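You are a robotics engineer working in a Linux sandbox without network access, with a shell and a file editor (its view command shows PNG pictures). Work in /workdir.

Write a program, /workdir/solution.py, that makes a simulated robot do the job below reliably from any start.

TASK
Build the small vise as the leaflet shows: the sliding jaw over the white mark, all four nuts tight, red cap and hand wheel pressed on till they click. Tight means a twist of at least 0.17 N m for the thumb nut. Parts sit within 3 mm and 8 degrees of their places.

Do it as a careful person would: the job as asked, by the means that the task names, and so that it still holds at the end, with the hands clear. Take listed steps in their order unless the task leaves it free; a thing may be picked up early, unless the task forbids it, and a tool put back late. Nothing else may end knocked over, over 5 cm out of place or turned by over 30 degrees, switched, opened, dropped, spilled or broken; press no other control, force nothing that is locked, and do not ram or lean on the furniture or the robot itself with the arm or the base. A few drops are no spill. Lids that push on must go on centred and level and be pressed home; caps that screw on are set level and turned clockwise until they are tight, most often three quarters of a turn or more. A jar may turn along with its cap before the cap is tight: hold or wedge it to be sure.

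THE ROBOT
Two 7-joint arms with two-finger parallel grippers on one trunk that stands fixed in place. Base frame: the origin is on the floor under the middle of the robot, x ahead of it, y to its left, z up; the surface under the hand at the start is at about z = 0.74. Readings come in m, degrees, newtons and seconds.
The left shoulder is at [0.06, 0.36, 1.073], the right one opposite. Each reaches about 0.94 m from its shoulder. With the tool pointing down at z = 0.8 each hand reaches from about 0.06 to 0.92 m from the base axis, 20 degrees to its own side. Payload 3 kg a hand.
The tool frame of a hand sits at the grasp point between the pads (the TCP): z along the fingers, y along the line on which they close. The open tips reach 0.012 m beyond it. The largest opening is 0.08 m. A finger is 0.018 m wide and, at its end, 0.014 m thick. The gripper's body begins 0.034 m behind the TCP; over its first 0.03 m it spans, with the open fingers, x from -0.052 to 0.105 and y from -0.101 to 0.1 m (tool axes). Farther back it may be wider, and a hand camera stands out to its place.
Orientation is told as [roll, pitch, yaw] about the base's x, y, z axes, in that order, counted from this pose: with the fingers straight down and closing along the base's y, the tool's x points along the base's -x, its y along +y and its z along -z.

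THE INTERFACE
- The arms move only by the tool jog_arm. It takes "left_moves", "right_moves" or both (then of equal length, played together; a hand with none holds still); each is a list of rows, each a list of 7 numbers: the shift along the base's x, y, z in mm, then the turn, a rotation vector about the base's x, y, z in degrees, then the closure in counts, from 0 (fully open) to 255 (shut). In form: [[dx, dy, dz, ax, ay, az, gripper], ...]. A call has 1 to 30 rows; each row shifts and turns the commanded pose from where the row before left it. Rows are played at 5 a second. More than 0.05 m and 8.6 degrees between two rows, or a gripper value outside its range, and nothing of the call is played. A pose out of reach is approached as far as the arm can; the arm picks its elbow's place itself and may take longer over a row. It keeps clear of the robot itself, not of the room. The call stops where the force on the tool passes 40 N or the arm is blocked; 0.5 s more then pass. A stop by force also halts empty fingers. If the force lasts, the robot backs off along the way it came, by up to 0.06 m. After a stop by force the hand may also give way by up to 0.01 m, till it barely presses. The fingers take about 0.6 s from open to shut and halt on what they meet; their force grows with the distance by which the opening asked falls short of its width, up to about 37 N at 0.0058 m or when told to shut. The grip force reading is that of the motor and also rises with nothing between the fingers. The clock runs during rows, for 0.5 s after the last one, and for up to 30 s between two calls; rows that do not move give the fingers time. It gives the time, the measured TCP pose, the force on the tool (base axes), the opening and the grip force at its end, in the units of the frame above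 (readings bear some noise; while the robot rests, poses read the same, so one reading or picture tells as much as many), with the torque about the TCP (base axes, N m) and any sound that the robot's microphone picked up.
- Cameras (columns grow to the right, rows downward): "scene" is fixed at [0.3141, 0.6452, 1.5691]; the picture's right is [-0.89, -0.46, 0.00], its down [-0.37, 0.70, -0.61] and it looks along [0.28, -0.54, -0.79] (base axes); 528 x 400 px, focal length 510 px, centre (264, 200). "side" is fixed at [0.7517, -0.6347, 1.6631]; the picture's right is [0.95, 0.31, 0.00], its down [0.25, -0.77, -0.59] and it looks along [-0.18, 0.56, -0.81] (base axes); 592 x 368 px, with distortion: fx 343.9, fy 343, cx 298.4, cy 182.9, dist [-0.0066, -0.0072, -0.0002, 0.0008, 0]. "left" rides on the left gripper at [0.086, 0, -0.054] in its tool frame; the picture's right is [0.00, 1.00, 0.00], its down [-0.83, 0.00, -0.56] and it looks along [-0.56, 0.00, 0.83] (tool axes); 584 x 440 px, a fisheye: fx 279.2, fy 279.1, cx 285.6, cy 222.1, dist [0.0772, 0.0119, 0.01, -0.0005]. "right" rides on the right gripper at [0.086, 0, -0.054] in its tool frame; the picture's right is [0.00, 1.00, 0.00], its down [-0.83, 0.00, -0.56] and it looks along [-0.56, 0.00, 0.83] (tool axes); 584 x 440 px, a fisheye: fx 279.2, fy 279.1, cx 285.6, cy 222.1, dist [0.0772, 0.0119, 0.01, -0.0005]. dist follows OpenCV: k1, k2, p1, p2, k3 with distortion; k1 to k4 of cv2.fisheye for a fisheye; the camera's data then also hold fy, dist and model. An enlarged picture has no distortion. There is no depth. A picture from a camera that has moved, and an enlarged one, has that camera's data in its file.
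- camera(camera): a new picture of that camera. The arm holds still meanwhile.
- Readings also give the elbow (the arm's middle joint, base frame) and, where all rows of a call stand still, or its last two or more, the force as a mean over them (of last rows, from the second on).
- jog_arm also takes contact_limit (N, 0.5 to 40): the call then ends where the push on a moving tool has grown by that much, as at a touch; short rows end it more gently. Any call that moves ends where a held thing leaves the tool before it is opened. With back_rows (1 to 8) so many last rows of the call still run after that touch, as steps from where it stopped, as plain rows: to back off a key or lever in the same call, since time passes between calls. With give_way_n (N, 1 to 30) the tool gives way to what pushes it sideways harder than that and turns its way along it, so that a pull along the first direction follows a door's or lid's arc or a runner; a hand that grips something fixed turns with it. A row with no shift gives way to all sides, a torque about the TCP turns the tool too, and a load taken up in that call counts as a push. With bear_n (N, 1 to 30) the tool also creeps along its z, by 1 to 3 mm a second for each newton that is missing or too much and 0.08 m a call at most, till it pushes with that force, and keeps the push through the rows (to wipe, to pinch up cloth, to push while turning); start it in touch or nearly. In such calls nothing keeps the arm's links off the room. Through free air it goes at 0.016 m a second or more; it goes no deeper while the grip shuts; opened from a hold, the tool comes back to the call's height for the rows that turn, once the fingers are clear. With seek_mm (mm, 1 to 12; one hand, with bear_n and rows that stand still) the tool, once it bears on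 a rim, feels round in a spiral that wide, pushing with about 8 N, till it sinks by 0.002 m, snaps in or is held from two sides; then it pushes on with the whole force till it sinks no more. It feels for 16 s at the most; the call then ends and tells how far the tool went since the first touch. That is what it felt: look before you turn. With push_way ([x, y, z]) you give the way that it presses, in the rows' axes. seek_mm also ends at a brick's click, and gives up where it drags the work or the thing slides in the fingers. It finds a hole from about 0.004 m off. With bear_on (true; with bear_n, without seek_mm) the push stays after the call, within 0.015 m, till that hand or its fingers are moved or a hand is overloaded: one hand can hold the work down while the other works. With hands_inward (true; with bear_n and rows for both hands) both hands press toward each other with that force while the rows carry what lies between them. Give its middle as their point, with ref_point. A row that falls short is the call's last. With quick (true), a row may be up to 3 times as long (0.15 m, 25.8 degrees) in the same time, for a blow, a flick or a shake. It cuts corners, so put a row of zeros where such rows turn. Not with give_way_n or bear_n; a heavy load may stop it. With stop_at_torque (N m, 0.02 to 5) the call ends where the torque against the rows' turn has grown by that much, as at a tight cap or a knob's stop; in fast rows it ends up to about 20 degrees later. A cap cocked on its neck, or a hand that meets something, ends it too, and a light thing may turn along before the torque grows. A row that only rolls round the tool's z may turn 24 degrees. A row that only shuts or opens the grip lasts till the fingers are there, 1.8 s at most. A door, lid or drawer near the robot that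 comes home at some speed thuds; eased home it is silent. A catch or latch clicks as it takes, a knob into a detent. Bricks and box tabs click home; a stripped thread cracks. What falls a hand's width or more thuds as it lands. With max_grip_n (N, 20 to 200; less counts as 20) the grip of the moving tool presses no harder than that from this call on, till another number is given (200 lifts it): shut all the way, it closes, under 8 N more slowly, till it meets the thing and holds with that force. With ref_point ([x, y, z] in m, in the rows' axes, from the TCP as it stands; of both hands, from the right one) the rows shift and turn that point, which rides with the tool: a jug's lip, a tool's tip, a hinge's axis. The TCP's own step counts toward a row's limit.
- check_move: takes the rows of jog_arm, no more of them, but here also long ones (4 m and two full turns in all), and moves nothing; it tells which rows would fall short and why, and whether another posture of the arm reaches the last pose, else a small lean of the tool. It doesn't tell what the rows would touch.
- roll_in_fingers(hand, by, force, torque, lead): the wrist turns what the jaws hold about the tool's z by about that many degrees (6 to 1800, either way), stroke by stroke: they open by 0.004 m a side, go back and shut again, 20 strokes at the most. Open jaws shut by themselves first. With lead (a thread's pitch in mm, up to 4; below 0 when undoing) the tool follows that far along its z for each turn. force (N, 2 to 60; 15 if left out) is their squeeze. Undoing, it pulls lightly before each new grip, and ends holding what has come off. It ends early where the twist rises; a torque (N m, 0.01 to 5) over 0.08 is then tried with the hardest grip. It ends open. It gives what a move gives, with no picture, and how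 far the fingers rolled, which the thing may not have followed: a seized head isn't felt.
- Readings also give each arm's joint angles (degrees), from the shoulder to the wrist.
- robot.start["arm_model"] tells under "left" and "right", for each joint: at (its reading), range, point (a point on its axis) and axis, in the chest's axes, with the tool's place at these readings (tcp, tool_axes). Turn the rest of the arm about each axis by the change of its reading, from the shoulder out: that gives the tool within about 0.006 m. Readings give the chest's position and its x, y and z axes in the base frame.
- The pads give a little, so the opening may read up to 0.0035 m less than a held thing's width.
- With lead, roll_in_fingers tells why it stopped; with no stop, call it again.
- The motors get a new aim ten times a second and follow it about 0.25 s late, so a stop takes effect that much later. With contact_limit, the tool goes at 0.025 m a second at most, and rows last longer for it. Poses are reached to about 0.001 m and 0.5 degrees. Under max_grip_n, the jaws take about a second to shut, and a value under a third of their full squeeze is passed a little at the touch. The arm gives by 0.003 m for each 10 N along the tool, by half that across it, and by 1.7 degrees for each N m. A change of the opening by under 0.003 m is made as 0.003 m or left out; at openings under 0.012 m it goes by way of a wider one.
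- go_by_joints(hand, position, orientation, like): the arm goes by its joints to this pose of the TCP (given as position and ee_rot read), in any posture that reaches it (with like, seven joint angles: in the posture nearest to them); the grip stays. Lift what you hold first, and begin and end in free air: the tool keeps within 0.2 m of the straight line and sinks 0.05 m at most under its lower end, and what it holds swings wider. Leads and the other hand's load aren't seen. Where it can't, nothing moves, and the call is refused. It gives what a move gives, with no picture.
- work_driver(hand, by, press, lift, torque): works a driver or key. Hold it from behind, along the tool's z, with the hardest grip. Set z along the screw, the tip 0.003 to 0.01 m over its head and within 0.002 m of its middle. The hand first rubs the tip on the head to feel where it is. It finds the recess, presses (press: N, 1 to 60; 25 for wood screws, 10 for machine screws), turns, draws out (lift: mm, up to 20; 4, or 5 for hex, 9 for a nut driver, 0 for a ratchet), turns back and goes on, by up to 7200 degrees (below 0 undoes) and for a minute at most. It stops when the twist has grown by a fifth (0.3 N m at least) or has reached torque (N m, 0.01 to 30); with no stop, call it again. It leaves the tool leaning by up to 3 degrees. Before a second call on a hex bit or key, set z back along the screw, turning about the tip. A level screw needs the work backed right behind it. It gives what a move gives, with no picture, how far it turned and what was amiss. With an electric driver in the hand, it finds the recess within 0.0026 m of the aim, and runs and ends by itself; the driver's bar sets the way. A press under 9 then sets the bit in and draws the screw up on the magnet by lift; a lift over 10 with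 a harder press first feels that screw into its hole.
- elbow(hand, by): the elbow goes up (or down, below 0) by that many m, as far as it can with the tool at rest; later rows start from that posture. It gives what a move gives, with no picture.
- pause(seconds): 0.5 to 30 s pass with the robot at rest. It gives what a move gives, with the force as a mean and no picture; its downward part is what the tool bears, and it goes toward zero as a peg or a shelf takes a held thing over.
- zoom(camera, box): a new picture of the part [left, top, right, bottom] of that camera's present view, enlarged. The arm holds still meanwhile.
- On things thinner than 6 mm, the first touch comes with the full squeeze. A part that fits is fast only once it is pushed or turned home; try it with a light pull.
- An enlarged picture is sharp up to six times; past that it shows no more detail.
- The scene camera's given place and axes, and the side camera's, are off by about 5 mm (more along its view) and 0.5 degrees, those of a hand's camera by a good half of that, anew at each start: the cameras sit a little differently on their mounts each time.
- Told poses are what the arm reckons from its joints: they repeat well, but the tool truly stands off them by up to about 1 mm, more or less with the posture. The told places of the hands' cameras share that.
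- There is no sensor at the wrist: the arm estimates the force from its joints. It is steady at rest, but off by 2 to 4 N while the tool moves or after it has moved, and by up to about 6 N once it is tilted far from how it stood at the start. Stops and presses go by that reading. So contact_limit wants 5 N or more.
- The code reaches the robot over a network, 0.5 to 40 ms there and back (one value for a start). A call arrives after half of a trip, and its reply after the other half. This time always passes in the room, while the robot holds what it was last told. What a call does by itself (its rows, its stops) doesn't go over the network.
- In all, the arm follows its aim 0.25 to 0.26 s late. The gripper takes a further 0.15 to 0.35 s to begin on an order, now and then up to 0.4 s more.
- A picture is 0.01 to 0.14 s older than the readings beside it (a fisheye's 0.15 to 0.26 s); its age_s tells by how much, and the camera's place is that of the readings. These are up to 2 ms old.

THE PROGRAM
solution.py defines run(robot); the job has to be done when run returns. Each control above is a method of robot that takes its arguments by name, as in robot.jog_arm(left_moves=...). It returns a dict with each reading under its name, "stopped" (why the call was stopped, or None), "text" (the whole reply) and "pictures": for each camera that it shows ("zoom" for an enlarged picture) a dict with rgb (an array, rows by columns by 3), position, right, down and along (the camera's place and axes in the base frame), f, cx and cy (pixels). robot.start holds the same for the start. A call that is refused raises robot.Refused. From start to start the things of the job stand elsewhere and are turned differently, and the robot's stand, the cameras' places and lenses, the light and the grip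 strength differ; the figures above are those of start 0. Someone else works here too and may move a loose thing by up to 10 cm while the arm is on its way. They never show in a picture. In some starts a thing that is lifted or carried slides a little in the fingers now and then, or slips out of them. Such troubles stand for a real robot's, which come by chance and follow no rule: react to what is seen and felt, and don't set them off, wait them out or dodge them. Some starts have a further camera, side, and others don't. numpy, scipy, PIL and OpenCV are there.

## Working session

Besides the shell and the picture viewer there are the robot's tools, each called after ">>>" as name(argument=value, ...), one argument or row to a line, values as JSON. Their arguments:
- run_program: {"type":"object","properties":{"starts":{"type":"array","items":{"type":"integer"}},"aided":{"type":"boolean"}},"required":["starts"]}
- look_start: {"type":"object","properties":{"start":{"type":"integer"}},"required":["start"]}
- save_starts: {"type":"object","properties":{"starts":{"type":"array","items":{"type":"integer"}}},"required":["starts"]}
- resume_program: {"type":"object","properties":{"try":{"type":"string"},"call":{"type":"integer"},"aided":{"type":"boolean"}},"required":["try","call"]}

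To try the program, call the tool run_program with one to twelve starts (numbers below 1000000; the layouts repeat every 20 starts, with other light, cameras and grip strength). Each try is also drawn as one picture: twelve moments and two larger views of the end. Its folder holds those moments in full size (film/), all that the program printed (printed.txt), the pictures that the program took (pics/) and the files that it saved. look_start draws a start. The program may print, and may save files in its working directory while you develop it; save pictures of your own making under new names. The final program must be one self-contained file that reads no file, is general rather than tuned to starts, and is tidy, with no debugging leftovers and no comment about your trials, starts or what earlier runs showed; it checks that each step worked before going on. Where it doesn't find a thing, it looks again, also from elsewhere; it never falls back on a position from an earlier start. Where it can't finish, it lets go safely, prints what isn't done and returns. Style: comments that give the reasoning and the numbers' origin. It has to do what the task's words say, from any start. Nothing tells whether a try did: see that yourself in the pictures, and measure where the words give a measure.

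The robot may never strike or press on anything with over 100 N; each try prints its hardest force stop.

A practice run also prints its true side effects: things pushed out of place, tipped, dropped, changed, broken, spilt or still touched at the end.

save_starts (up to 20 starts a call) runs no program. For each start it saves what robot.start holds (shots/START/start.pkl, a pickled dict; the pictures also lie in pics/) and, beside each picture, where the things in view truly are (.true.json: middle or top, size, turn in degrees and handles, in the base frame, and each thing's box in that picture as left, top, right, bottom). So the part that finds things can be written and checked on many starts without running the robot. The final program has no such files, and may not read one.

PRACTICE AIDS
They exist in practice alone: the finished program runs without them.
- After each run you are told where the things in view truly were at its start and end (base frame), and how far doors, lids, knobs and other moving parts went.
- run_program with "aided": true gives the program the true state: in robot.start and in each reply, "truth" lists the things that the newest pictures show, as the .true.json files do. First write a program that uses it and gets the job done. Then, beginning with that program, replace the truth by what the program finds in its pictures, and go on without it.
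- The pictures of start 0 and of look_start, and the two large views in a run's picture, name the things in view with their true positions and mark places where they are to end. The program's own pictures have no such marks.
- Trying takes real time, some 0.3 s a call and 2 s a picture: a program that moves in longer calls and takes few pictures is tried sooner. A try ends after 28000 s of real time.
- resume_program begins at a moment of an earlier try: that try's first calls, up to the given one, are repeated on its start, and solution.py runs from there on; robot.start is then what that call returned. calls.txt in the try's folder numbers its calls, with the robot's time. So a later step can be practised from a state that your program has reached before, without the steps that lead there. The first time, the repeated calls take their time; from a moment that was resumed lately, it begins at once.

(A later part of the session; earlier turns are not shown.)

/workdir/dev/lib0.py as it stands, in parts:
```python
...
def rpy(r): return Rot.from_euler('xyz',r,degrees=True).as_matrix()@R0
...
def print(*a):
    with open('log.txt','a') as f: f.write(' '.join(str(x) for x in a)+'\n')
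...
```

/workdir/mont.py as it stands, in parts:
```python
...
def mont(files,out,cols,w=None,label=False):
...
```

View /workdir/pics/a.png

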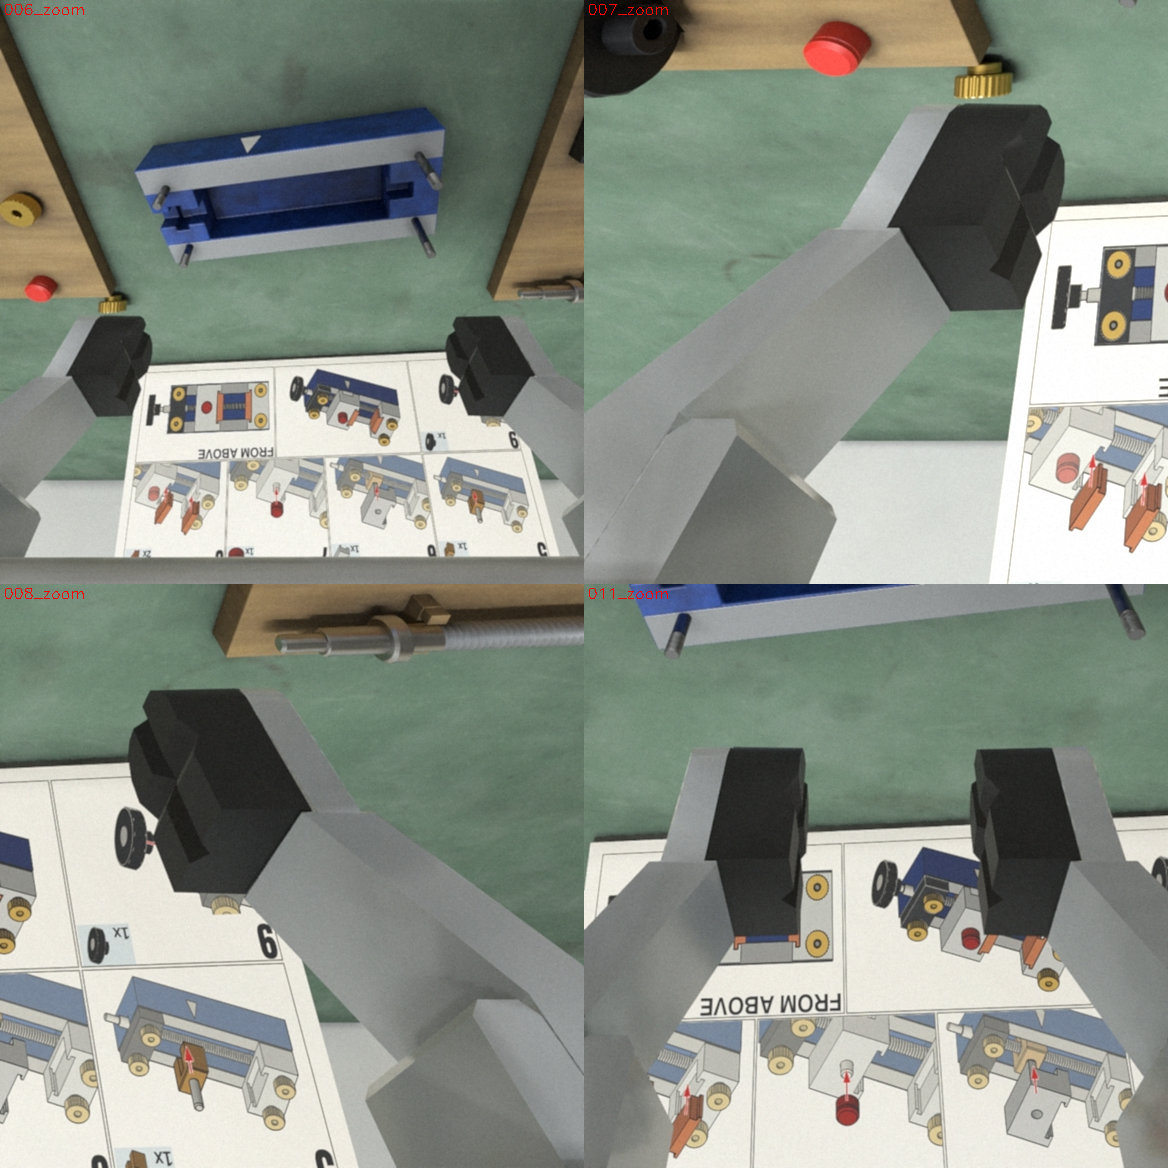

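```bash
cd /workdir; python3 - <<'E'
import pickle, numpy as np, sys
sys.path.insert(0,'dev')
from lib0 import rpy, Rot
np.set_printoptions(precision=2,suppress=True,linewidth=200)
for s in range(0,20,2):
    st=pickle.load(open(f'shots/{s}/start.pkl','rb'))
    o=[]
    for h in ('left','right'):
        p=st['pictures'][h]; R=rpy(st[h+'_ee_rot']); C=np.c_[p['right'],p['down'],p['along']]
        M=R.T@C; N=np.array([[0,1,0],[-.8274,0,-.5617],[-.5617,0,.8274]]).T
        o+=[R.T@(p['position']-st[h+'_position'])*1000, np.degrees(Rot.from_matrix(M@N.T).as_rotvec()), p['f'],p['cx'],p['cy'],p['rgb'].shape[:2]]
    print(s,*o)
P=pickle.load(open('runs/010_start4/pics.pkl','rb'))
for p in P[:8]:
    t,R=p['tcp']; C=np.c_[p['right'],p['down'],p['along']]
    print(p['tag'],R.T@(p['position']-t)*1000,np.degrees(Rot.from_matrix(R.T@C@N.T).as_rotvec()),p['f'],p['cx'],p['cy'])
E
grep times runs/010_start4/log.txt | head -5 | cut -c1-60
```

```text
0 [ 85.9   0.3 -53.4] [ 0.05  0.01 -0.14] 279.2 285.6 222.1 (440, 584) [ 85.9   0.2 -54.3] [ 0.05 -0.02 -0.11] 279.2 285.6 222.1 (440, 584)
2 [ 85.6   0.1 -53.3] [0.04 0.   0.03] 279.2 285.6 222.1 (440, 584) [ 85.6  -0.2 -54.4] [0.05 0.01 0.06] 279.2 285.6 222.1 (440, 584)
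4 [ 87.2   -0.25 -53.3 ] [-0.04 -0.06 -0.07] 279.2 285.6 222.1 (440, 584) [ 86.7   0.5 -54.3] [-0.05  0.01 -0.04] 279.2 285.6 222.1 (440, 584)
6 [ 86.4    1.09 -53.4 ] [-0.01 -0.03  0.06] 279.2 285.6 222.1 (440, 584) [ 86.    0.4 -54.5] [-0.01 -0.01  0.03] 279.2 285.6 222.1 (440, 584)
8 [ 86.9  -0.7 -53.3] [-0.02 -0.08 -0.05] 279.2 285.6 222.1 (440, 584) [ 86.5   0.2 -54.2] [-0.03 -0.07 -0.03] 279.2 285.6 222.1 (440, 584)
10 [ 86.7  -0.5 -53.5] [ 0.17 -0.07 -0.06] 279.2 285.6 222.1 (440, 584) [ 86.4  -0.1 -54.4] [ 0.14 -0.04  0.01] 279.2 285.6 222.1 (440, 584)
12 [ 85.31  -0.45 -53.45] [-0.09 -0.01  0.04] 279.2 285.6 222.1 (440, 584) [ 85.9   -0.35 -54.3 ] [-0.04 -0.05  0.01] 279.2 285.6 222.1 (440, 584)
14 [ 84.91   0.05 -53.55] [0.04 0.04 0.07] 279.2 285.6 222.1 (440, 584) [ 86.1   -0.75 -54.4 ] [ 0.03 -0.    0.07] 279.2 285.6 222.1 (440, 584)
16 [ 86.8  -0.9 -53. ] [ 0.08 -0.04 -0.08] 279.2 285.6 222.1 (440, 584) [ 86.9   -0.05 -54.4 ] [ 0.06 -0.01 -0.07] 279.2 285.6 222.1 (440, 584)
18 [ 87.1   1.  -52.9] [-0.06 -0.14  0.03] 279.2 285.6 222.1 (440, 584) [ 86.51   0.9  -54.35] [-0.08 -0.08  0.04] 279.2 285.6 222.1 (440, 584)
bed [ 87.5    0.15 -53.1 ] [-0.01 -0.03 -0.07] 603.5 293.4 293.4
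fingers [ 87.5    0.15 -53.1 ] [-0.01 -0.03 -0.07] 360.2 292.0 202.4
fingerA [ 87.4    0.15 -53.1 ] [-0.01 -0.03 -0.07] 736.8 766.5 -127.5
fingerB [ 87.4    0.15 -53.1 ] [-0.01 -0.03 -0.07] 734.4 -184.3 -126.5
fingers2 [ 87.4    0.15 -53.1 ] [-0.02 -0.03 -0.07] 674.2 292.1 -48.4
bed [ 86.51  -0.22 -53.01] [-0.01 -0.04 -0.03] 603.5 293.4 293.4
bed [ 86.66   0.79 -53.36] [-0.06 -0.05 -0.08] 603.5 293.4 293.4
bed [ 86.51  -0.71 -53.46] [-0.03  0.04  0.01] 603.5 293.4 293.4
2.16 times; it has an f, cx and cy of its own (584, 584, 3) 
1.29 times; it has an f, cx and cy of its own (584, 584, 3) 
2.64 times; it has an f, cx and cy of its own (584, 584, 3) 
2.63 times; it has an f, cx and cy of its own (584, 584, 3) 
2.41 times; it has an f, cx and cy of its own (584, 584, 3) 
```

```bash
cd /workdir; python3 - <<'E'
import pickle, numpy as np, sys
sys.path.insert(0,'dev')
from lib0 import rpy, Rot
np.set_printoptions(precision=2,suppress=True,linewidth=200)
N=np.array([[0,1,0],[-.8274,0,-.5617],[-.5617,0,.8274]]).T
for run in ('010_start4','010_start12'):
  P=pickle.load(open(f'runs/{run}/pics.pkl','rb'))
  for p in P:
    if p['tag']!='bed': continue
    t,R=p['tcp']; C=np.c_[p['right'],p['down'],p['along']]
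    m=R.T@(p['position']-t)*1000
    print(p['hand'],Rot.from_matrix(R@np.diag([-1,1,-1])).as_euler('xyz',True).round(),t,m,R@(m-[86,0,-54]),np.degrees(Rot.from_matrix(R.T@C@N.T).as_rotvec()))
E
```

```text
left [ 0.  0. -0.] [ 0.41 -0.03  0.94] [ 87.5    0.15 -53.1 ] [-1.5   0.15 -0.9 ] [-0.01 -0.03 -0.07]
left [ 0. 25.  0.] [ 0.49 -0.03  0.95] [ 86.51  -0.22 -53.01] [-0.88 -0.22 -0.69] [-0.01 -0.04 -0.03]
left [-1. -0. 60.] [ 0.44 -0.08  0.94] [ 86.66   0.79 -53.36] [-1.   -0.18 -0.65] [-0.06 -0.05 -0.08]
left [  0.  -0. -60.] [0.44 0.02 0.94] [ 86.51  -0.71 -53.46] [-0.87  0.08 -0.55] [-0.03  0.04  0.01]
left [  -0.   25. -100.] [ 0.47 -0.04  0.95] [ 85.55  -0.8  -53.36] [-0.81  0.01 -0.77] [ 0.08 -0.02  0.04]
left [   0.   -0. -120.] [0.5  0.02 0.94] [ 85.72  -0.66 -53.35] [-0.71  0.09 -0.65] [ 0.05 -0.01 -0.07]
left [  0.  -0. 180.] [ 0.53 -0.03  0.94] [ 85.31   0.09 -53.35] [-0.69 -0.09 -0.65] [ 0.04 -0.05 -0.05]
right [0. 0. 0.] [ 0.41 -0.03  0.94] [ 86.5   0.4 -54.5] [-0.5  0.4  0.5] [-0.02 -0.02 -0.04]
right [ 0. 25. -0.] [ 0.49 -0.03  0.95] [ 86.79   0.59 -54.2 ] [-0.63  0.59  0.51] [ 0.03 -0.02 -0.07]
right [ -0.   0. -60.] [0.44 0.02 0.94] [ 86.81  -0.01 -54.5 ] [-0.42  0.69  0.5 ] [-0.01  0.05  0.01]
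right [ 0. -0. 60.] [ 0.44 -0.08  0.94] [ 85.88   0.23 -54.45] [-0.14  0.22  0.45] [-0.02 -0.05 -0.08]
right [  0.  25. 100.] [ 0.47 -0.02  0.95] [ 85.9    0.47 -54.62] [-0.52  0.27  0.52] [-0.   -0.07 -0.03]
right [ -0.   0. 120.] [ 0.5  -0.08  0.94] [ 85.7    0.27 -54.51] [-0.39  0.13  0.5 ] [ 0.04 -0.05 -0.04]
right [  0.  -0. 180.] [ 0.53 -0.03  0.94] [ 85.61  -0.46 -54.8 ] [-0.39  0.46  0.8 ] [ 0.08 -0.02 -0.06]
left [ 0. -0.  0.] [ 0.45 -0.08  0.94] [ 85.61  -0.25 -53.75] [ 0.39 -0.25 -0.25] [-0.06  0.    0.04]
left [ 0. 25. -0.] [ 0.52 -0.08  0.95] [ 84.97  -0.2  -53.62] [ 0.77 -0.2  -0.78] [-0.   -0.08 -0.02]
left [-0.  0. 60.] [ 0.48 -0.13  0.94] [ 86.07  -0.86 -53.6 ] [ 0.72 -0.49 -0.4 ] [-0.04 -0.05 -0.04]
left [  0.  -0. -60.] [ 0.48 -0.03  0.94] [ 85.8    0.57 -53.75] [ 0.6   0.11 -0.25] [-0.   -0.    0.05]
left [  -0.   25. -100.] [ 0.51 -0.09  0.95] [ 86.02   0.44 -53.68] [ 0.46  0.08 -0.28] [0.02 0.   0.01]
left [   0.   -0. -120.] [ 0.54 -0.03  0.94] [ 86.33   0.72 -53.5 ] [ 0.79 -0.08 -0.5 ] [ 0.07  0.05 -0.04]
left [ -0.   0. 180.] [ 0.57 -0.08  0.94] [ 86.89  -0.09 -53.5 ] [ 0.89  0.09 -0.5 ] [ 0.08 -0.07  0.07]
right [0. 0. 0.] [ 0.45 -0.08  0.94] [ 86.    -0.15 -54.2 ] [-0.   -0.15  0.2 ] [-0.05 -0.09 -0.  ]
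right [ 0. 25. -0.] [ 0.52 -0.08  0.95] [ 85.84  -0.29 -54.3 ] [ 0.27 -0.29  0.2 ] [-0.03 -0.01 -0.03]
right [  0.   0. -60.] [ 0.48 -0.03  0.94] [ 85.51   0.27 -54.5 ] [ 0.48 -0.29  0.5 ] [-0.03  0.06  0.01]
right [-0.  0. 60.] [ 0.48 -0.13  0.94] [ 86.59  -0.31 -54.35] [-0.02 -0.67  0.35] [-0.01 -0.12  0.06]
right [  0.  25. 100.] [ 0.51 -0.07  0.95] [ 86.59  -0.04 -54.39] [ 0.1  -0.37  0.6 ] [ 0.   -0.11  0.04]
right [ -0.   0. 120.] [ 0.54 -0.13  0.94] [ 86.45   0.01 -54.3 ] [ 0.22 -0.39  0.3 ] [ 0.04 -0.07 -0.02]
right [  0.  -0. 180.] [ 0.57 -0.08  0.94] [ 86.51   0.4  -54.25] [ 0.51 -0.4   0.25] [ 0.04 -0.09  0.03]
```

```bash
mkdir -p /workdir/src; cd /workdir; cat > src/10_geometry.py <<'E'
# ---------------------------------------------------------------------------------------------
# Geometry. Lengths are in mm, angles in degrees, poses are 4 x 4 matrices.
# ---------------------------------------------------------------------------------------------

X, Y, Z = np.eye(3)


def frame(rot=None, at=(0, 0, 0)):
    pose = np.eye(4)
    if rot is not None:
        pose[:3, :3] = rot
    pose[:3, 3] = at
    return pose


def shift(x=0.0, y=0.0, z=0.0):
    return frame(None, (x, y, z))


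def moved(pose, by):
    """The pose shifted along the base's axes."""
    return frame(pose[:3, :3], pose[:3, 3] + by)


def turn(vector):
    return Rotation.from_rotvec(np.asarray(vector, float), degrees=True).as_matrix()


def turn_of(rot):
    return Rotation.from_matrix(rot).as_rotvec(degrees=True)


def unit(v):
    return v / (norm(v, axis=-1, keepdims=True) + 1e-12)


def angle(a, b):
    return float(np.degrees(np.arccos(np.clip(unit(a) @ unit(b), -1, 1))))


def wrap(degrees):
    return (degrees + 180) % 360 - 180


def swing(a, b):
    """The smallest turn that takes direction a to direction b."""
    axis = np.cross(a, b)
    if norm(axis) < 1e-9:
        axis = np.cross(a, X if abs(a[0]) < 0.9 else Y)
    return turn(unit(axis) * angle(a, b))


def heading(v):
    return float(np.degrees(np.arctan2(v[1], v[0])))


def place(pose, points):
    return np.asarray(points, float) @ pose[:3, :3].T + pose[:3, 3]


def unplace(pose, points):
    return (np.asarray(points, float) - pose[:3, 3]) @ pose[:3, :3]


def grid(*axes):
    return np.stack(np.meshgrid(*axes, indexing="ij"), -1).reshape(-1, len(axes))


def sphere(count):
    """Evenly spread directions (a Fibonacci spiral)."""
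    k = np.arange(count) + 0.5
    z, a = 1 - 2 * k / count, k * np.pi * (3 - 5 ** 0.5)
    return np.c_[np.sqrt(1 - z * z) * np.cos(a), np.sqrt(1 - z * z) * np.sin(a), z]


class Shape:
    """A rigid thing: boxes and upright rods for its bulk, lines and rings for what a camera sees."""

    def __init__(self, step=2.0):
        self.step = step                                      # between the points of an edge
        self.boxes, self.rods = np.zeros((0, 2, 3)), np.zeros((0, 5))
        self.points, self.tangents = np.zeros((0, 3)), np.zeros((0, 3))
        self.outlined = []                                    # rods whose flanks show as edges

    def box(self, x, y, z):
        self.boxes = np.r_[self.boxes, [np.sort([x, y, z]).T]]
        return self

    def rod(self, radius, z, at=(0, 0), outline=True):
        self.rods = np.r_[self.rods, [[*at, radius, *z]]]
        if outline:
            self.outlined.append((*at, radius, *z))
        return self

    def _spread(self, length):
        count = max(1, round(length / self.step))
        return (np.arange(count)[:, None] + 0.5) / count

    def line(self, *corners):
        for a, b in zip(np.array(corners[:-1], float), np.array(corners[1:], float)):
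            points = a + self._spread(norm(b - a)) * (b - a)
            self.points = np.r_[self.points, points]
            self.tangents = np.r_[self.tangents, np.tile(unit(b - a), (len(points), 1))]
        return self

    def loop(self, corners, z):
        return self.line(*[(x, y, z) for x, y in list(corners) + [corners[0]]])

    def uprights(self, corners, z):
        for x, y in corners:
            self.line((x, y, z[0]), (x, y, z[1]))
        return self

    def prism(self, corners, z):
        return self.loop(corners, z[0]).loop(corners, z[1]).uprights(corners, z)

    def ring(self, radius, z, at=(0, 0)):
        a = 2 * np.pi * self._spread(max(2 * np.pi * radius, 12 * self.step))
        self.points = np.r_[self.points, np.c_[radius * np.cos(a), radius * np.sin(a), 0 * a] + [*at, z]]
        self.tangents = np.r_[self.tangents, np.c_[-np.sin(a), np.cos(a), 0 * a]]
        return self

    def edges(self, eye):
        """Points and directions of the edges that show from eye (in the shape's own frame)."""
        points, tangents = [self.points], [self.tangents]
        for x, y, radius, z0, z1 in self.outlined:
            away = eye[:2] - (x, y)
            if norm(away) > 0.25 * norm(eye):                 # seen end-on, a flank is no edge
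                z = z0 + self._spread(z1 - z0) * (z1 - z0)
                for side in (-1, 1):
                    a = np.arctan2(away[1], away[0]) + side * np.arccos(min(1, radius / norm(away)))
                    points.append(np.c_[0 * z + x + radius * np.cos(a), 0 * z + y + radius * np.sin(a), z])
                    tangents.append(np.tile(Z, (len(z), 1)))
        points, tangents = np.vstack(points), np.vstack(tangents)
        shown = ~self.hides(points, eye, -0.25)
        shown &= np.abs(np.sum(unit(eye - points) * tangents, 1)) < 0.95
        return points[shown], tangents[shown]

    def hides(self, points, eye, grow):
        """Which points' lines of sight pass through the bulk, grown by so much."""
        ray = eye - points + 1e-9
        hidden = np.zeros(len(points), bool)
        if len(self.boxes):
            a = (self.boxes[:, None, 0] - grow - points) / ray
            b = (self.boxes[:, None, 1] + grow - points) / ray
            first, last = np.minimum(a, b).max(2), np.maximum(a, b).min(2)
            hidden |= (np.maximum(first, 0) < np.minimum(last, 1)).any(0)
        if len(self.rods):
            off = points[:, :2] - self.rods[:, None, :2]
            qa, qb = np.sum(ray[:, :2] ** 2, 1), np.sum(off * ray[:, :2], 2)
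            root = qb ** 2 - qa * (np.sum(off ** 2, 2) - (self.rods[:, 2:3] + grow) ** 2)
            root = np.sqrt(np.maximum(root, 0))
            a = (self.rods[:, 3:4] - grow - points[:, 2]) / ray[:, 2]
            b = (self.rods[:, 4:5] + grow - points[:, 2]) / ray[:, 2]
            first = np.maximum(np.maximum((-qb - root) / qa, np.minimum(a, b)), 0)
            hidden |= (first < np.minimum(np.minimum((-qb + root) / qa, np.maximum(a, b)), 1)).any(0)
        return hidden

    def distance(self, points):
        """Signed distance of points from the bulk."""
        best = np.full(len(points), np.inf)
        for low, high in self.boxes:
            d = np.maximum(low - points, points - high)
            best = np.minimum(best, norm(np.maximum(d, 0), axis=1) + np.minimum(d.max(1), 0))
        for x, y, radius, z0, z1 in self.rods:
            a = np.hypot(points[:, 0] - x, points[:, 1] - y) - radius
            b = np.maximum(z0 - points[:, 2], points[:, 2] - z1)
            best = np.minimum(best, np.hypot(np.maximum(a, 0), np.maximum(b, 0)) + np.minimum(np.maximum(a, b), 0))
        return best

    def surface(self, step):
        """Points about so far apart all over the bulk's outside."""
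        def ticks(a, b):
            return np.linspace(a, b, int(np.ceil((b - a) / step)) + 1)

        points = [grid(*[ticks(a, b) for a, b in box.T]) for box in self.boxes]
        for x, y, radius, z0, z1 in self.rods:
            for r in ticks(0, radius):
                a, z = grid(np.linspace(0, 2 * np.pi, 4 * int(1 + 1.6 * r / step), endpoint=False), ticks(z0, z1)).T
                points.append(np.c_[x + r * np.cos(a), y + r * np.sin(a), z])
        points = np.unique(np.vstack(points).round(3), axis=0)
        return points[self.distance(points) > -0.01]

    @cached_property
    def skin(self):
        return self.surface(2.5 * self.step)

    @cached_property
    def middle(self):
        return (self.skin.min(0) + self.skin.max(0)) / 2

    @cached_property
    def radius(self):
        return norm(self.skin - self.middle, axis=1).max()


def oblong(x, y):
    return [(-x, -y), (x, -y), (x, y), (-x, y)]


def mirrored(half):
    """A closed outline from its half on the +y side."""
    return list(half) + [(x, -y) for x, y in half[::-1]]
E
cat > dev/head.py <<'E'
from functools import cached_property, lru_cache
import cv2
import numpy as np
from numpy.linalg import inv, norm
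from scipy.spatial.transform import Rotation
E
cat > dev/measure.py <<'E'
import sys,pickle
exec(open('/workdir/dev/head.py').read()); exec(open('/workdir/src/10_geometry.py').read())
from scipy.optimize import least_squares
np.set_printoptions(precision=2,suppress=True,linewidth=200)
sys.path.insert(0,'/workdir'); from mont import mont
class V:
    def __init__(s,p):
        s.p=p; s.rgb=p['rgb']; s.f=p['f']; s.c=np.array([p['cx'],p['cy']])-OFF
        u,_,vt=np.linalg.svd(np.c_[p['right'],p['down'],p['along']])
        s.pose=frame(u@vt,np.array(p['position'])*1000)
        g=cv2.GaussianBlur(s.rgb.astype(np.float32),(0,0),0.8)
        gx=cv2.Sobel(g,-1,1,0)/8; gy=cv2.Sobel(g,-1,0,1)/8
        s.J=np.dstack([(gx*gx).sum(2),(gx*gy).sum(2),(gy*gy).sum(2)])/3
    def proj(s,P,pose=None):
        q=unplace(s.pose if pose is None else pose,P); return q[:,:2]/q[:,2:]*s.f+s.c
OFF=0.5
def search(v,uv,n,r):
    k=np.arange(-int(r)-2,int(r)+3)
    m=(uv[:,None]+n[:,None]*k[None,:,None]).astype(np.float32)
    J=cv2.remap(v.J,m[...,0],m[...,1],cv2.INTER_CUBIC)
    nn=J[...,0]*n[:,:1]**2+2*J[...,1]*n[:,:1]*n[:,1:]+J[...,2]*n[:,1:]**2
    g=np.sqrt(np.maximum(nn,0)); t=np.sqrt(np.maximum(J[...,0]+J[...,2]-nn,0))
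    a,b,c=g[:,:-2],g[:,1:-1],g[:,2:]
    d=k[1:-1]+0.5*(a-c)/np.minimum(a-2*b+c,-1e-6)
    s=np.where((b>a)&(b>=c)&(b>1.5)&(b>2*t[:,1:-1]),np.sqrt(np.minimum(b,25))*np.exp(-0.5*(d/(0.6*r))**2),0)
    i=s.argmax(1); R=np.arange(len(uv))
    return d[R,i],s[R,i]>0.05
def dp(x): return frame(turn(x[3:6]),x[:3])
def bundle(build,par,free,views,T0,hidden=(),sv=(0.5,0.1),ranges=(40,25,12,6,3,2,2),mount=True,out=None,fixT=False,sm=(4,.5),verbose=True):
    """par: dict; free: names; one object pose, one mount per hand, per-view slack"""
    par=dict(par); nv=len(views); hands=sorted({v.p['hand'] for v in views})
    x=np.zeros(6+12+6*nv+len(free))
    def unpack(x):
        T=T0@dp(x[:6]); C=[v.pose@dp(x[6+6*hands.index(v.p['hand']):][:6])@dp(x[18+6*i:][:6]) for i,v in enumerate(views)]
        p=dict(par); 
        for j,k in enumerate(free): p[k]=par[k]+x[18+6*nv+j]
        return T,C,p
    for it,r in enumerate(ranges):
        T,C,p=unpack(x); sh=build(p); obs=[]
        dsh=[]
        for k in free:
            q=dict(p); q[k]+=1e-4; dsh.append(build(q))
        for v,c in zip(views,C):
            eye=unplace(T,c[:3,3]); P,D=sh.edges(eye)
            dP=[]
            for s2 in dsh:
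                P2,_=s2.edges(eye)
                if len(P2)!=len(P):
                    from scipy.spatial import cKDTree
                    dd,ii=cKDTree(P2).query(P); P2=np.where(dd[:,None]<1e-3,P2[ii],P)
                dP.append((P2-P)/1e-4)
            dP=np.array(dP).reshape(len(free),len(P),3)
            uv=v.proj(place(T,P),c); t=unit(v.proj(place(T,P+D*.1),c)-uv); n=np.c_[-t[:,1],t[:,0]]
            d,ok=search(v,uv,n,r); ok&=(uv>5).all(1)&(uv<578).all(1)
            obs.append((P[ok],dP[:,ok],n[ok],(uv+n*d[:,None])[ok]))
        x0=x.copy()
        sp=1e-3 if r>7 else 3
        sig=np.r_[[1e-4 if fixT else 50]*6,np.tile([sm[0] if mount else 1e-4]*3+[sm[1] if mount else 1e-4]*3,2),np.tile([sv[0]]*3+[sv[1]]*3,nv),[sp]*len(free)]
        def res(x):
            T,C,_=unpack(x); e=x[18+6*nv:]-x0[18+6*nv:]
            return np.concatenate([np.sum((v.proj(place(T,P+np.tensordot(e,dP,1)),c)-m)*n,1) for v,c,(P,dP,n,m) in zip(views,C,obs)])
        for k in range(4):
            r0=res(x); Jm=np.array([(res(x+1e-4*e)-r0)/1e-4 for e in np.eye(len(x))]).T
            w=1/(1+(r0/(0.25*r+0.2))**2)/(1+0.3*r)**2
            H=Jm.T@(Jm*w[:,None])+np.diag(sig**-2.); x=x-np.linalg.solve(H,Jm.T@(w*r0)+x/sig**2)
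    T,C,p=unpack(x); sd=np.sqrt(np.diag(inv(H)))
    if verbose:
        print('median px',np.median(abs(res(x))).round(2),'n',len(r0),'pose',T[:3,3],turn_of(T[:3,:3]))
        if mount: print('mount',x[6:12],x[12:18],'view rms',np.sqrt((x[18:18+6*nv].reshape(-1,6)**2).mean(0)))
        print('  '.join(f'{k}={p[k]:.2f}({sd[18+6*nv+j]:.2f})' for j,k in enumerate(free)))
    if out:
        ims=[]; sh=build(p)
        for v,c in zip(views,C):
            im=v.rgb[:,:,::-1].copy(); P,_=sh.edges(unplace(T,c[:3,3]))
            for u in v.proj(place(T,P),c): cv2.circle(im,(int(u[0]*16),int(u[1]*16)),12,(0,0,255),-1,cv2.LINE_AA,4)
            ims.append(im)
        mont(ims,out,min(4,len(ims)),440)
    return T,C,p,x
def load(run,tag=None): return [V(p) for p in pickle.load(open(f'/workdir/runs/{run}/pics.pkl','rb')) if 'dist' not in p and (tag is None or p['tag']==tag)]
def bed(p):
    g=type('P',(),p); s=Shape(2.0)
    s.box((-100,100),(g.ch,42),(0,g.h)).box((-100,100),(-g.ch,-42),(0,g.h)).box((-100,100),(-42,42),(0,g.floor))
    s.box((-100,g.blind),(-42,42),(0,g.h)).box((-100,g.e0),(-42,42),(0,g.seat)).box((g.e1,100),(-42,42),(0,g.seat))
    for k in (-1,1):
        s.box((-100,g.e0),(k*g.sl,k*42),(0,g.h)).box((g.e1,g.p0),(k*g.sl,k*42),(0,g.h)).box((g.p1,100),(k*g.sl,k*42),(0,g.h)).box((g.e1,100),(k*g.pw,k*42),(0,g.h))
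        s.line((-100,k*g.way,g.h),(g.e0,k*g.way,g.h)).line((g.e1,k*g.way,g.h),(100,k*g.way,g.h))
        for x,z in ((g.s0,g.z0),(g.s1,g.z1)):
            s.rod(g.sr,(g.h,z-.6),(x,k*g.sy)).ring(g.tr,z,(x,k*g.sy))
        s.line((g.e0,k*g.ch,g.h),(g.e1,k*g.ch,g.h))
        s.line((g.e0,k*g.ch,g.h),(g.e0,k*g.sl,g.h),(g.blind,k*g.sl,g.h),(g.blind,0,g.h))
        s.line((g.e1,k*g.ch,g.h),(g.e1,k*g.sl,g.h),(g.p0,k*g.sl,g.h),(g.p0,k*g.pw,g.h),(g.p1,k*g.pw,g.h),(g.p1,k*g.sl,g.h),(100,k*g.sl,g.h),(100,k*g.w,g.h),(-100,k*g.w,g.h),(-100,0,g.h))
        s.line((g.e0,k*g.ch,g.floor),(g.e1,k*g.ch,g.floor))
    for x in (g.e0,g.e1,100): s.line((x,-g.sl,g.seat),(x,g.sl,g.seat))
    s.loop(oblong(100,g.w),g.z).uprights(oblong(100,g.w),(0,g.h))
    return s
BED=dict(h=36,ch=22,floor=6,blind=-83.3,e0=-66.5,e1=66.5,seat=23,sl=7,p0=77.6,p1=88.4,pw=11.4,way=23.4,s0=-84,s1=84,z0=79,z1=63,sr=3,tr=2.5,sy=27,w=42,z=0)
E
cat > dev/m1.py <<'E'
exec(open('/workdir/dev/measure.py').read())
vs=load('004_start11')
T,C,p,x=bundle(bed,BED,list(BED),vs[1:],frame(turn(-25*Z),(505,42,740)),out='/workdir/pics/a.png')
E
time python3 dev/m1.py
```

```text
median px 0.42 n 4012 pose [505.75  42.24 742.78] [ -0.07  -0.15 -25.38]
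mount [ 2.01 -0.07 -0.69  0.25 -0.03  0.  ] [0. 0. 0. 0. 0. 0.] view rms [0.26 0.45 0.67 0.06 0.06 0.07]
h=37.22(1.23)  ch=22.66(0.03)  floor=2.72(1.23)  blind=-82.75(0.10)  e0=-66.81(0.07)  e1=66.78(0.06)  seat=25.00(1.23)  sl=7.16(0.03)  p0=78.30(0.12)  p1=88.42(0.12)  pw=11.35(0.07)  way=23.28(0.03)  s0=-84.15(0.06)  s1=83.83(0.07)  z0=79.97(1.24)  z1=65.33(1.25)  sr=2.90(0.02)  tr=2.57(0.08)  sy=26.20(0.04)  w=41.46(0.04)  z=-3.24(1.23)
real	0m8.293s
user	0m10.237s
sys	0m0.183s
```

View /workdir/pics/a.png

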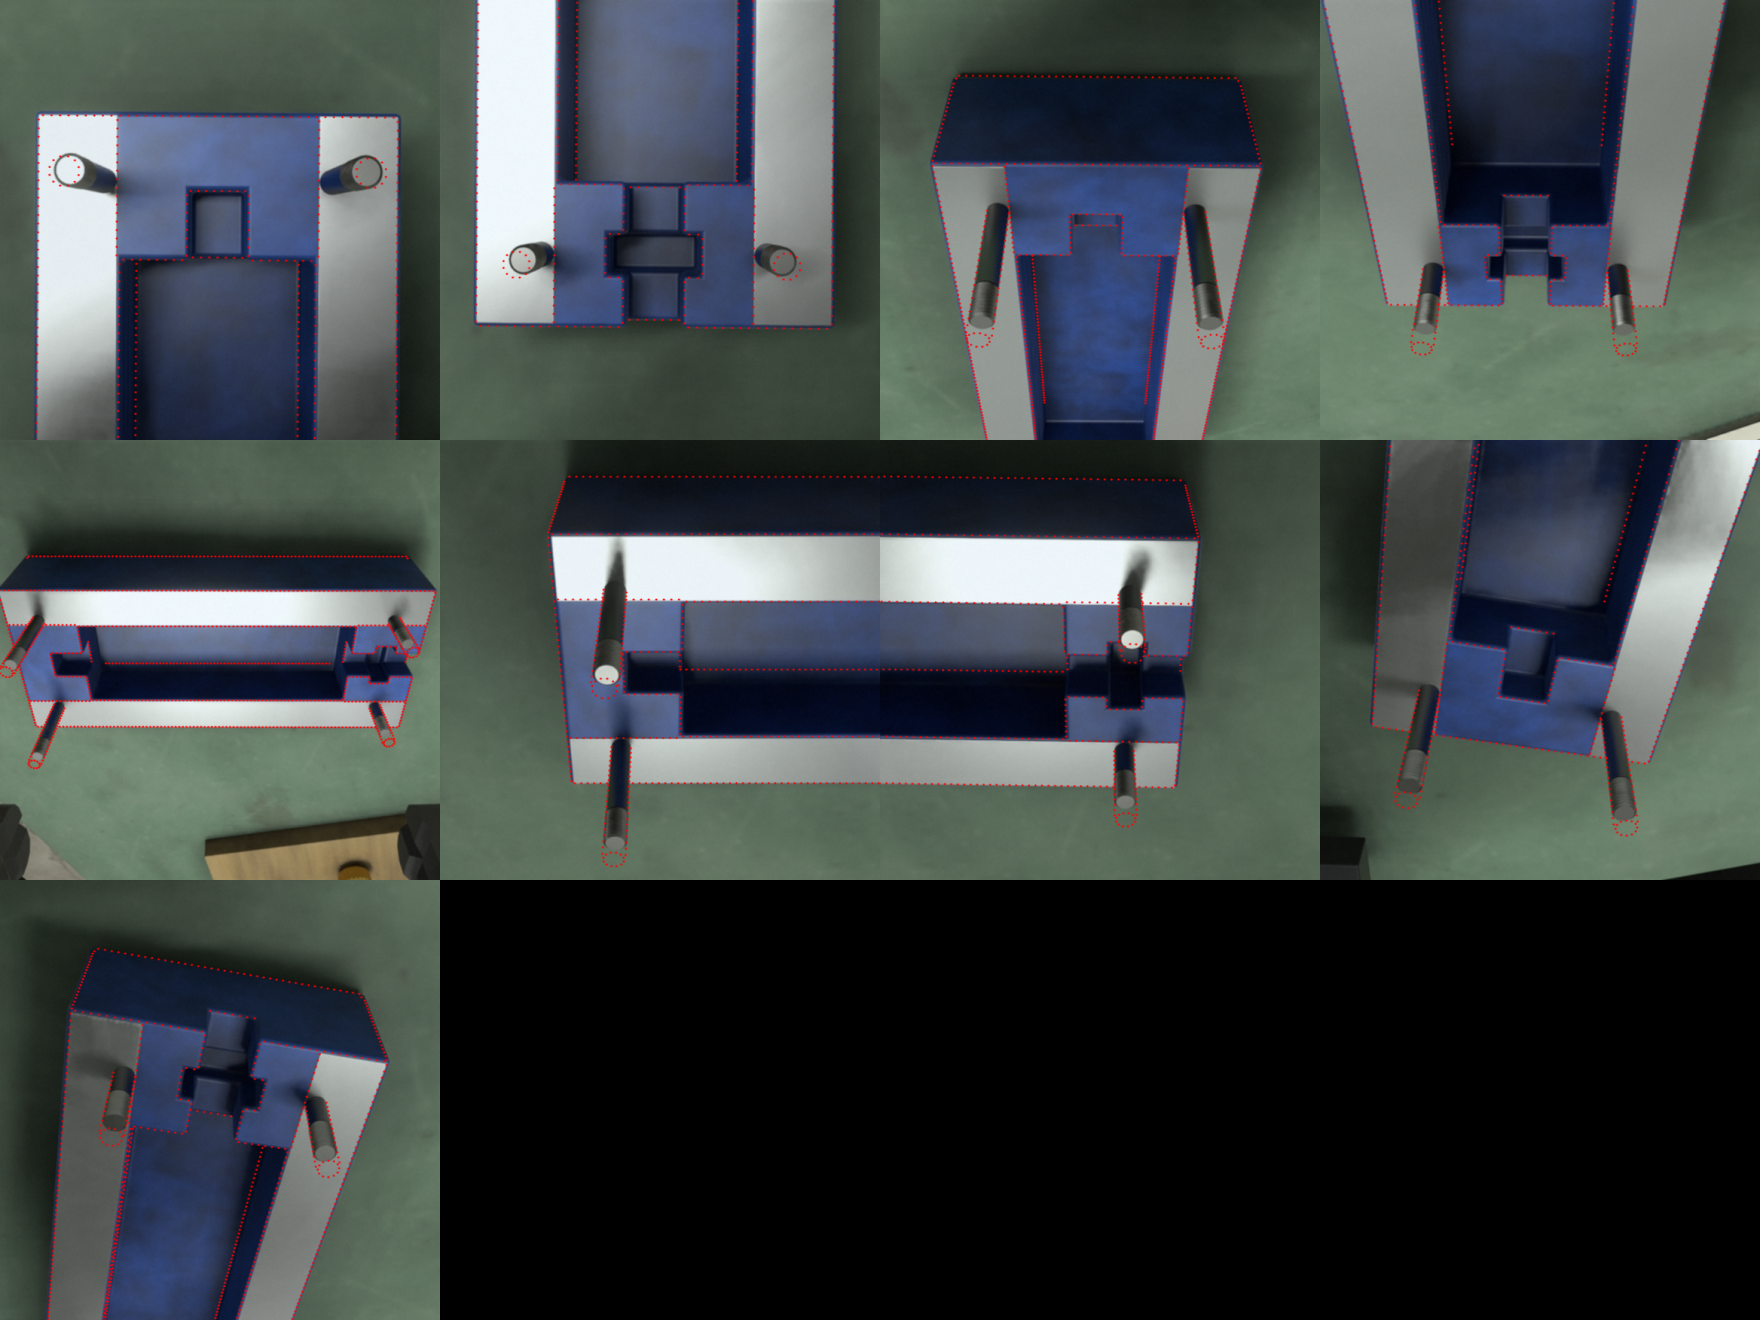

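```bash
cd /workdir; python3 - <<'E'
s=open('dev/measure.py').read()
s=s.replace("h=36,ch=22,floor=6","h=40,hw=40.2,ww=41.4,ch=22.3,floor=10").replace("seat=23","seat=28").replace("sy=27,w=42","sy=26,w=41.8")
s=s.replace("s.line((-100,k*g.way,g.h),(g.e0,k*g.way,g.h)).line((g.e1,k*g.way,g.h),(100,k*g.way,g.h))","s.line((-99.8,k*g.way,g.hw),(99.8,k*g.way,g.hw),(99.8,k*g.ww,g.hw),(-99.8,k*g.ww,g.hw),(-99.8,k*g.way,g.hw))")
s=s.replace("        s.line((g.e0,k*g.ch,g.h),(g.e1,k*g.ch,g.h))\n","")
s=s.replace("(100,k*g.sl,g.h),(100,k*g.w,g.h),(-100,k*g.w,g.h),(-100,0,g.h))","(100,k*g.sl,g.h),(100,k*g.way,g.h)).line((-100,k*g.way,g.h),(-100,0,g.h))")
open('dev/measure.py','w').write(s)
E
cat > dev/m1.py <<'E'
exec(open('/workdir/dev/measure.py').read())
vs=load('004_start11')
free=[k for k in BED if k!='z']
T,C,p,x=bundle(bed,BED,free,vs[1:],frame(turn(-25*Z),(505,42,740)),ranges=(30,20,12,8,6,6,4,3,2,2))
for run,t in (('010_start4',(472,-30,-81)),('010_start10',(535,30,-14)),('010_start12',(510,-81,-143))):
  for hand in ('left','right'):
    for mode in (0,1):
        vs=[v for v in load(run,'bed') if v.p['hand']==hand]
        if mode:
            for v in vs: v.pose[:3,3]=v.p['tcp'][0]*1000+v.pose[:3,:3]@np.array([[0,1,0],[-.8274,0,-.5617],[-.5617,0,.8274]])@[86,0,-54]
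        T,C,_,x=bundle(bed,p,[],vs,frame(turn(t[2]*Z),(*t[:2],740)),ranges=(20,12,6,3,2,2),verbose=False)
        print(run,hand,mode,T[:3,3],turn_of(T[:3,:3]),'mount',x[6:12],'slack',np.sqrt((x[18:].reshape(-1,6)**2).mean(0)))
E
time python3 dev/m1.py
```

```text
median px 0.26 n 4231 pose [505.82  42.08 740.98] [ -0.05  -0.21 -25.46]
mount [ 1.76 -0.17 -0.85  0.11  0.02  0.12] [0. 0. 0. 0. 0. 0.] view rms [0.25 0.44 0.64 0.05 0.06 0.07]
h=39.55(0.11)  hw=40.16(0.11)  ww=41.19(0.04)  ch=21.90(0.05)  floor=10.59(0.25)  blind=-82.85(0.11)  e0=-66.72(0.07)  e1=66.77(0.06)  seat=27.52(0.15)  sl=7.15(0.03)  p0=78.23(0.12)  p1=88.42(0.11)  pw=11.32(0.07)  way=23.11(0.03)  s0=-84.33(0.06)  s1=83.67(0.06)  z0=77.31(0.15)  z1=61.41(0.15)  sr=2.89(0.02)  tr=2.48(0.03)  sy=26.14(0.03)  w=41.79(0.05)
010_start4 left 0 [470.88 -30.75 741.38] [  0.01   0.05 -81.28] mount [-3.02  0.15  6.49 -0.07  0.32 -0.14] slack [0.13 0.24 0.2  0.06 0.04 0.03]
010_start4 left 1 [471.84 -30.73 742.66] [  0.01   0.05 -81.25] mount [-2.94  0.34  5.86 -0.07  0.33 -0.16] slack [0.14 0.2  0.19 0.07 0.03 0.03]
010_start4 right 0 [471.49 -29.77 742.13] [ -0.05  -0.04 -81.75] mount [-2.61  0.46  0.83  0.08 -0.13  0.49] slack [0.09 0.22 0.2  0.06 0.03 0.03]
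010_start4 right 1 [471.88 -30.23 741.59] [ -0.05  -0.05 -81.77] mount [-2.52  0.39  0.74  0.08 -0.13  0.5 ] slack [0.12 0.28 0.2  0.05 0.02 0.03]
010_start10 left 0 [534.77  28.47 741.7 ] [ -0.21  -0.06 -13.38] mount [ 0.17  1.98 -0.65  0.28  0.05 -0.46] slack [0.08 0.12 0.13 0.04 0.03 0.02]
010_start10 left 1 [535.08  29.25 742.46] [ -0.21  -0.07 -13.35] mount [ 0.16  2.01 -1.14  0.28  0.07 -0.48] slack [0.08 0.17 0.12 0.04 0.03 0.03]
010_start10 right 0 [534.58  28.69 741.97] [ -0.06  -0.13 -13.47] mount [-1.45 -0.54 -1.62 -0.15 -0.28 -0.28] slack [0.14 0.13 0.14 0.05 0.03 0.02]
010_start10 right 1 [534.94  28.96 741.73] [ -0.06  -0.13 -13.47] mount [-1.44 -0.61 -1.91 -0.15 -0.28 -0.28] slack [0.14 0.17 0.1  0.04 0.03 0.02]
010_start12 left 0 [510.74 -80.64 740.71] [   0.06   -0.09 -142.6 ] mount [-1.15 -3.63 -0.11 -0.02  0.03  0.33] slack [0.15 0.12 0.23 0.03 0.03 0.04]
010_start12 left 1 [510.07 -80.57 741.53] [   0.06   -0.09 -142.57] mount [-1.37 -3.56 -0.57 -0.02  0.04  0.31] slack [0.2  0.14 0.18 0.03 0.03 0.04]
010_start12 right 0 [510.22 -80.9  743.03] [  -0.04    0.06 -142.71] mount [-0.01  1.46  2.6   0.17 -0.18 -0.01] slack [0.12 0.15 0.26 0.05 0.02 0.04]
010_start12 right 1 [509.96 -80.59 743.  ] [  -0.04    0.06 -142.71] mount [ 0.08  1.57  2.21  0.17 -0.18 -0.  ] slack [0.13 0.21 0.22 0.05 0.02 0.04]
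real	0m26.950s
user	0m42.504s
sys	0m0.292s
```

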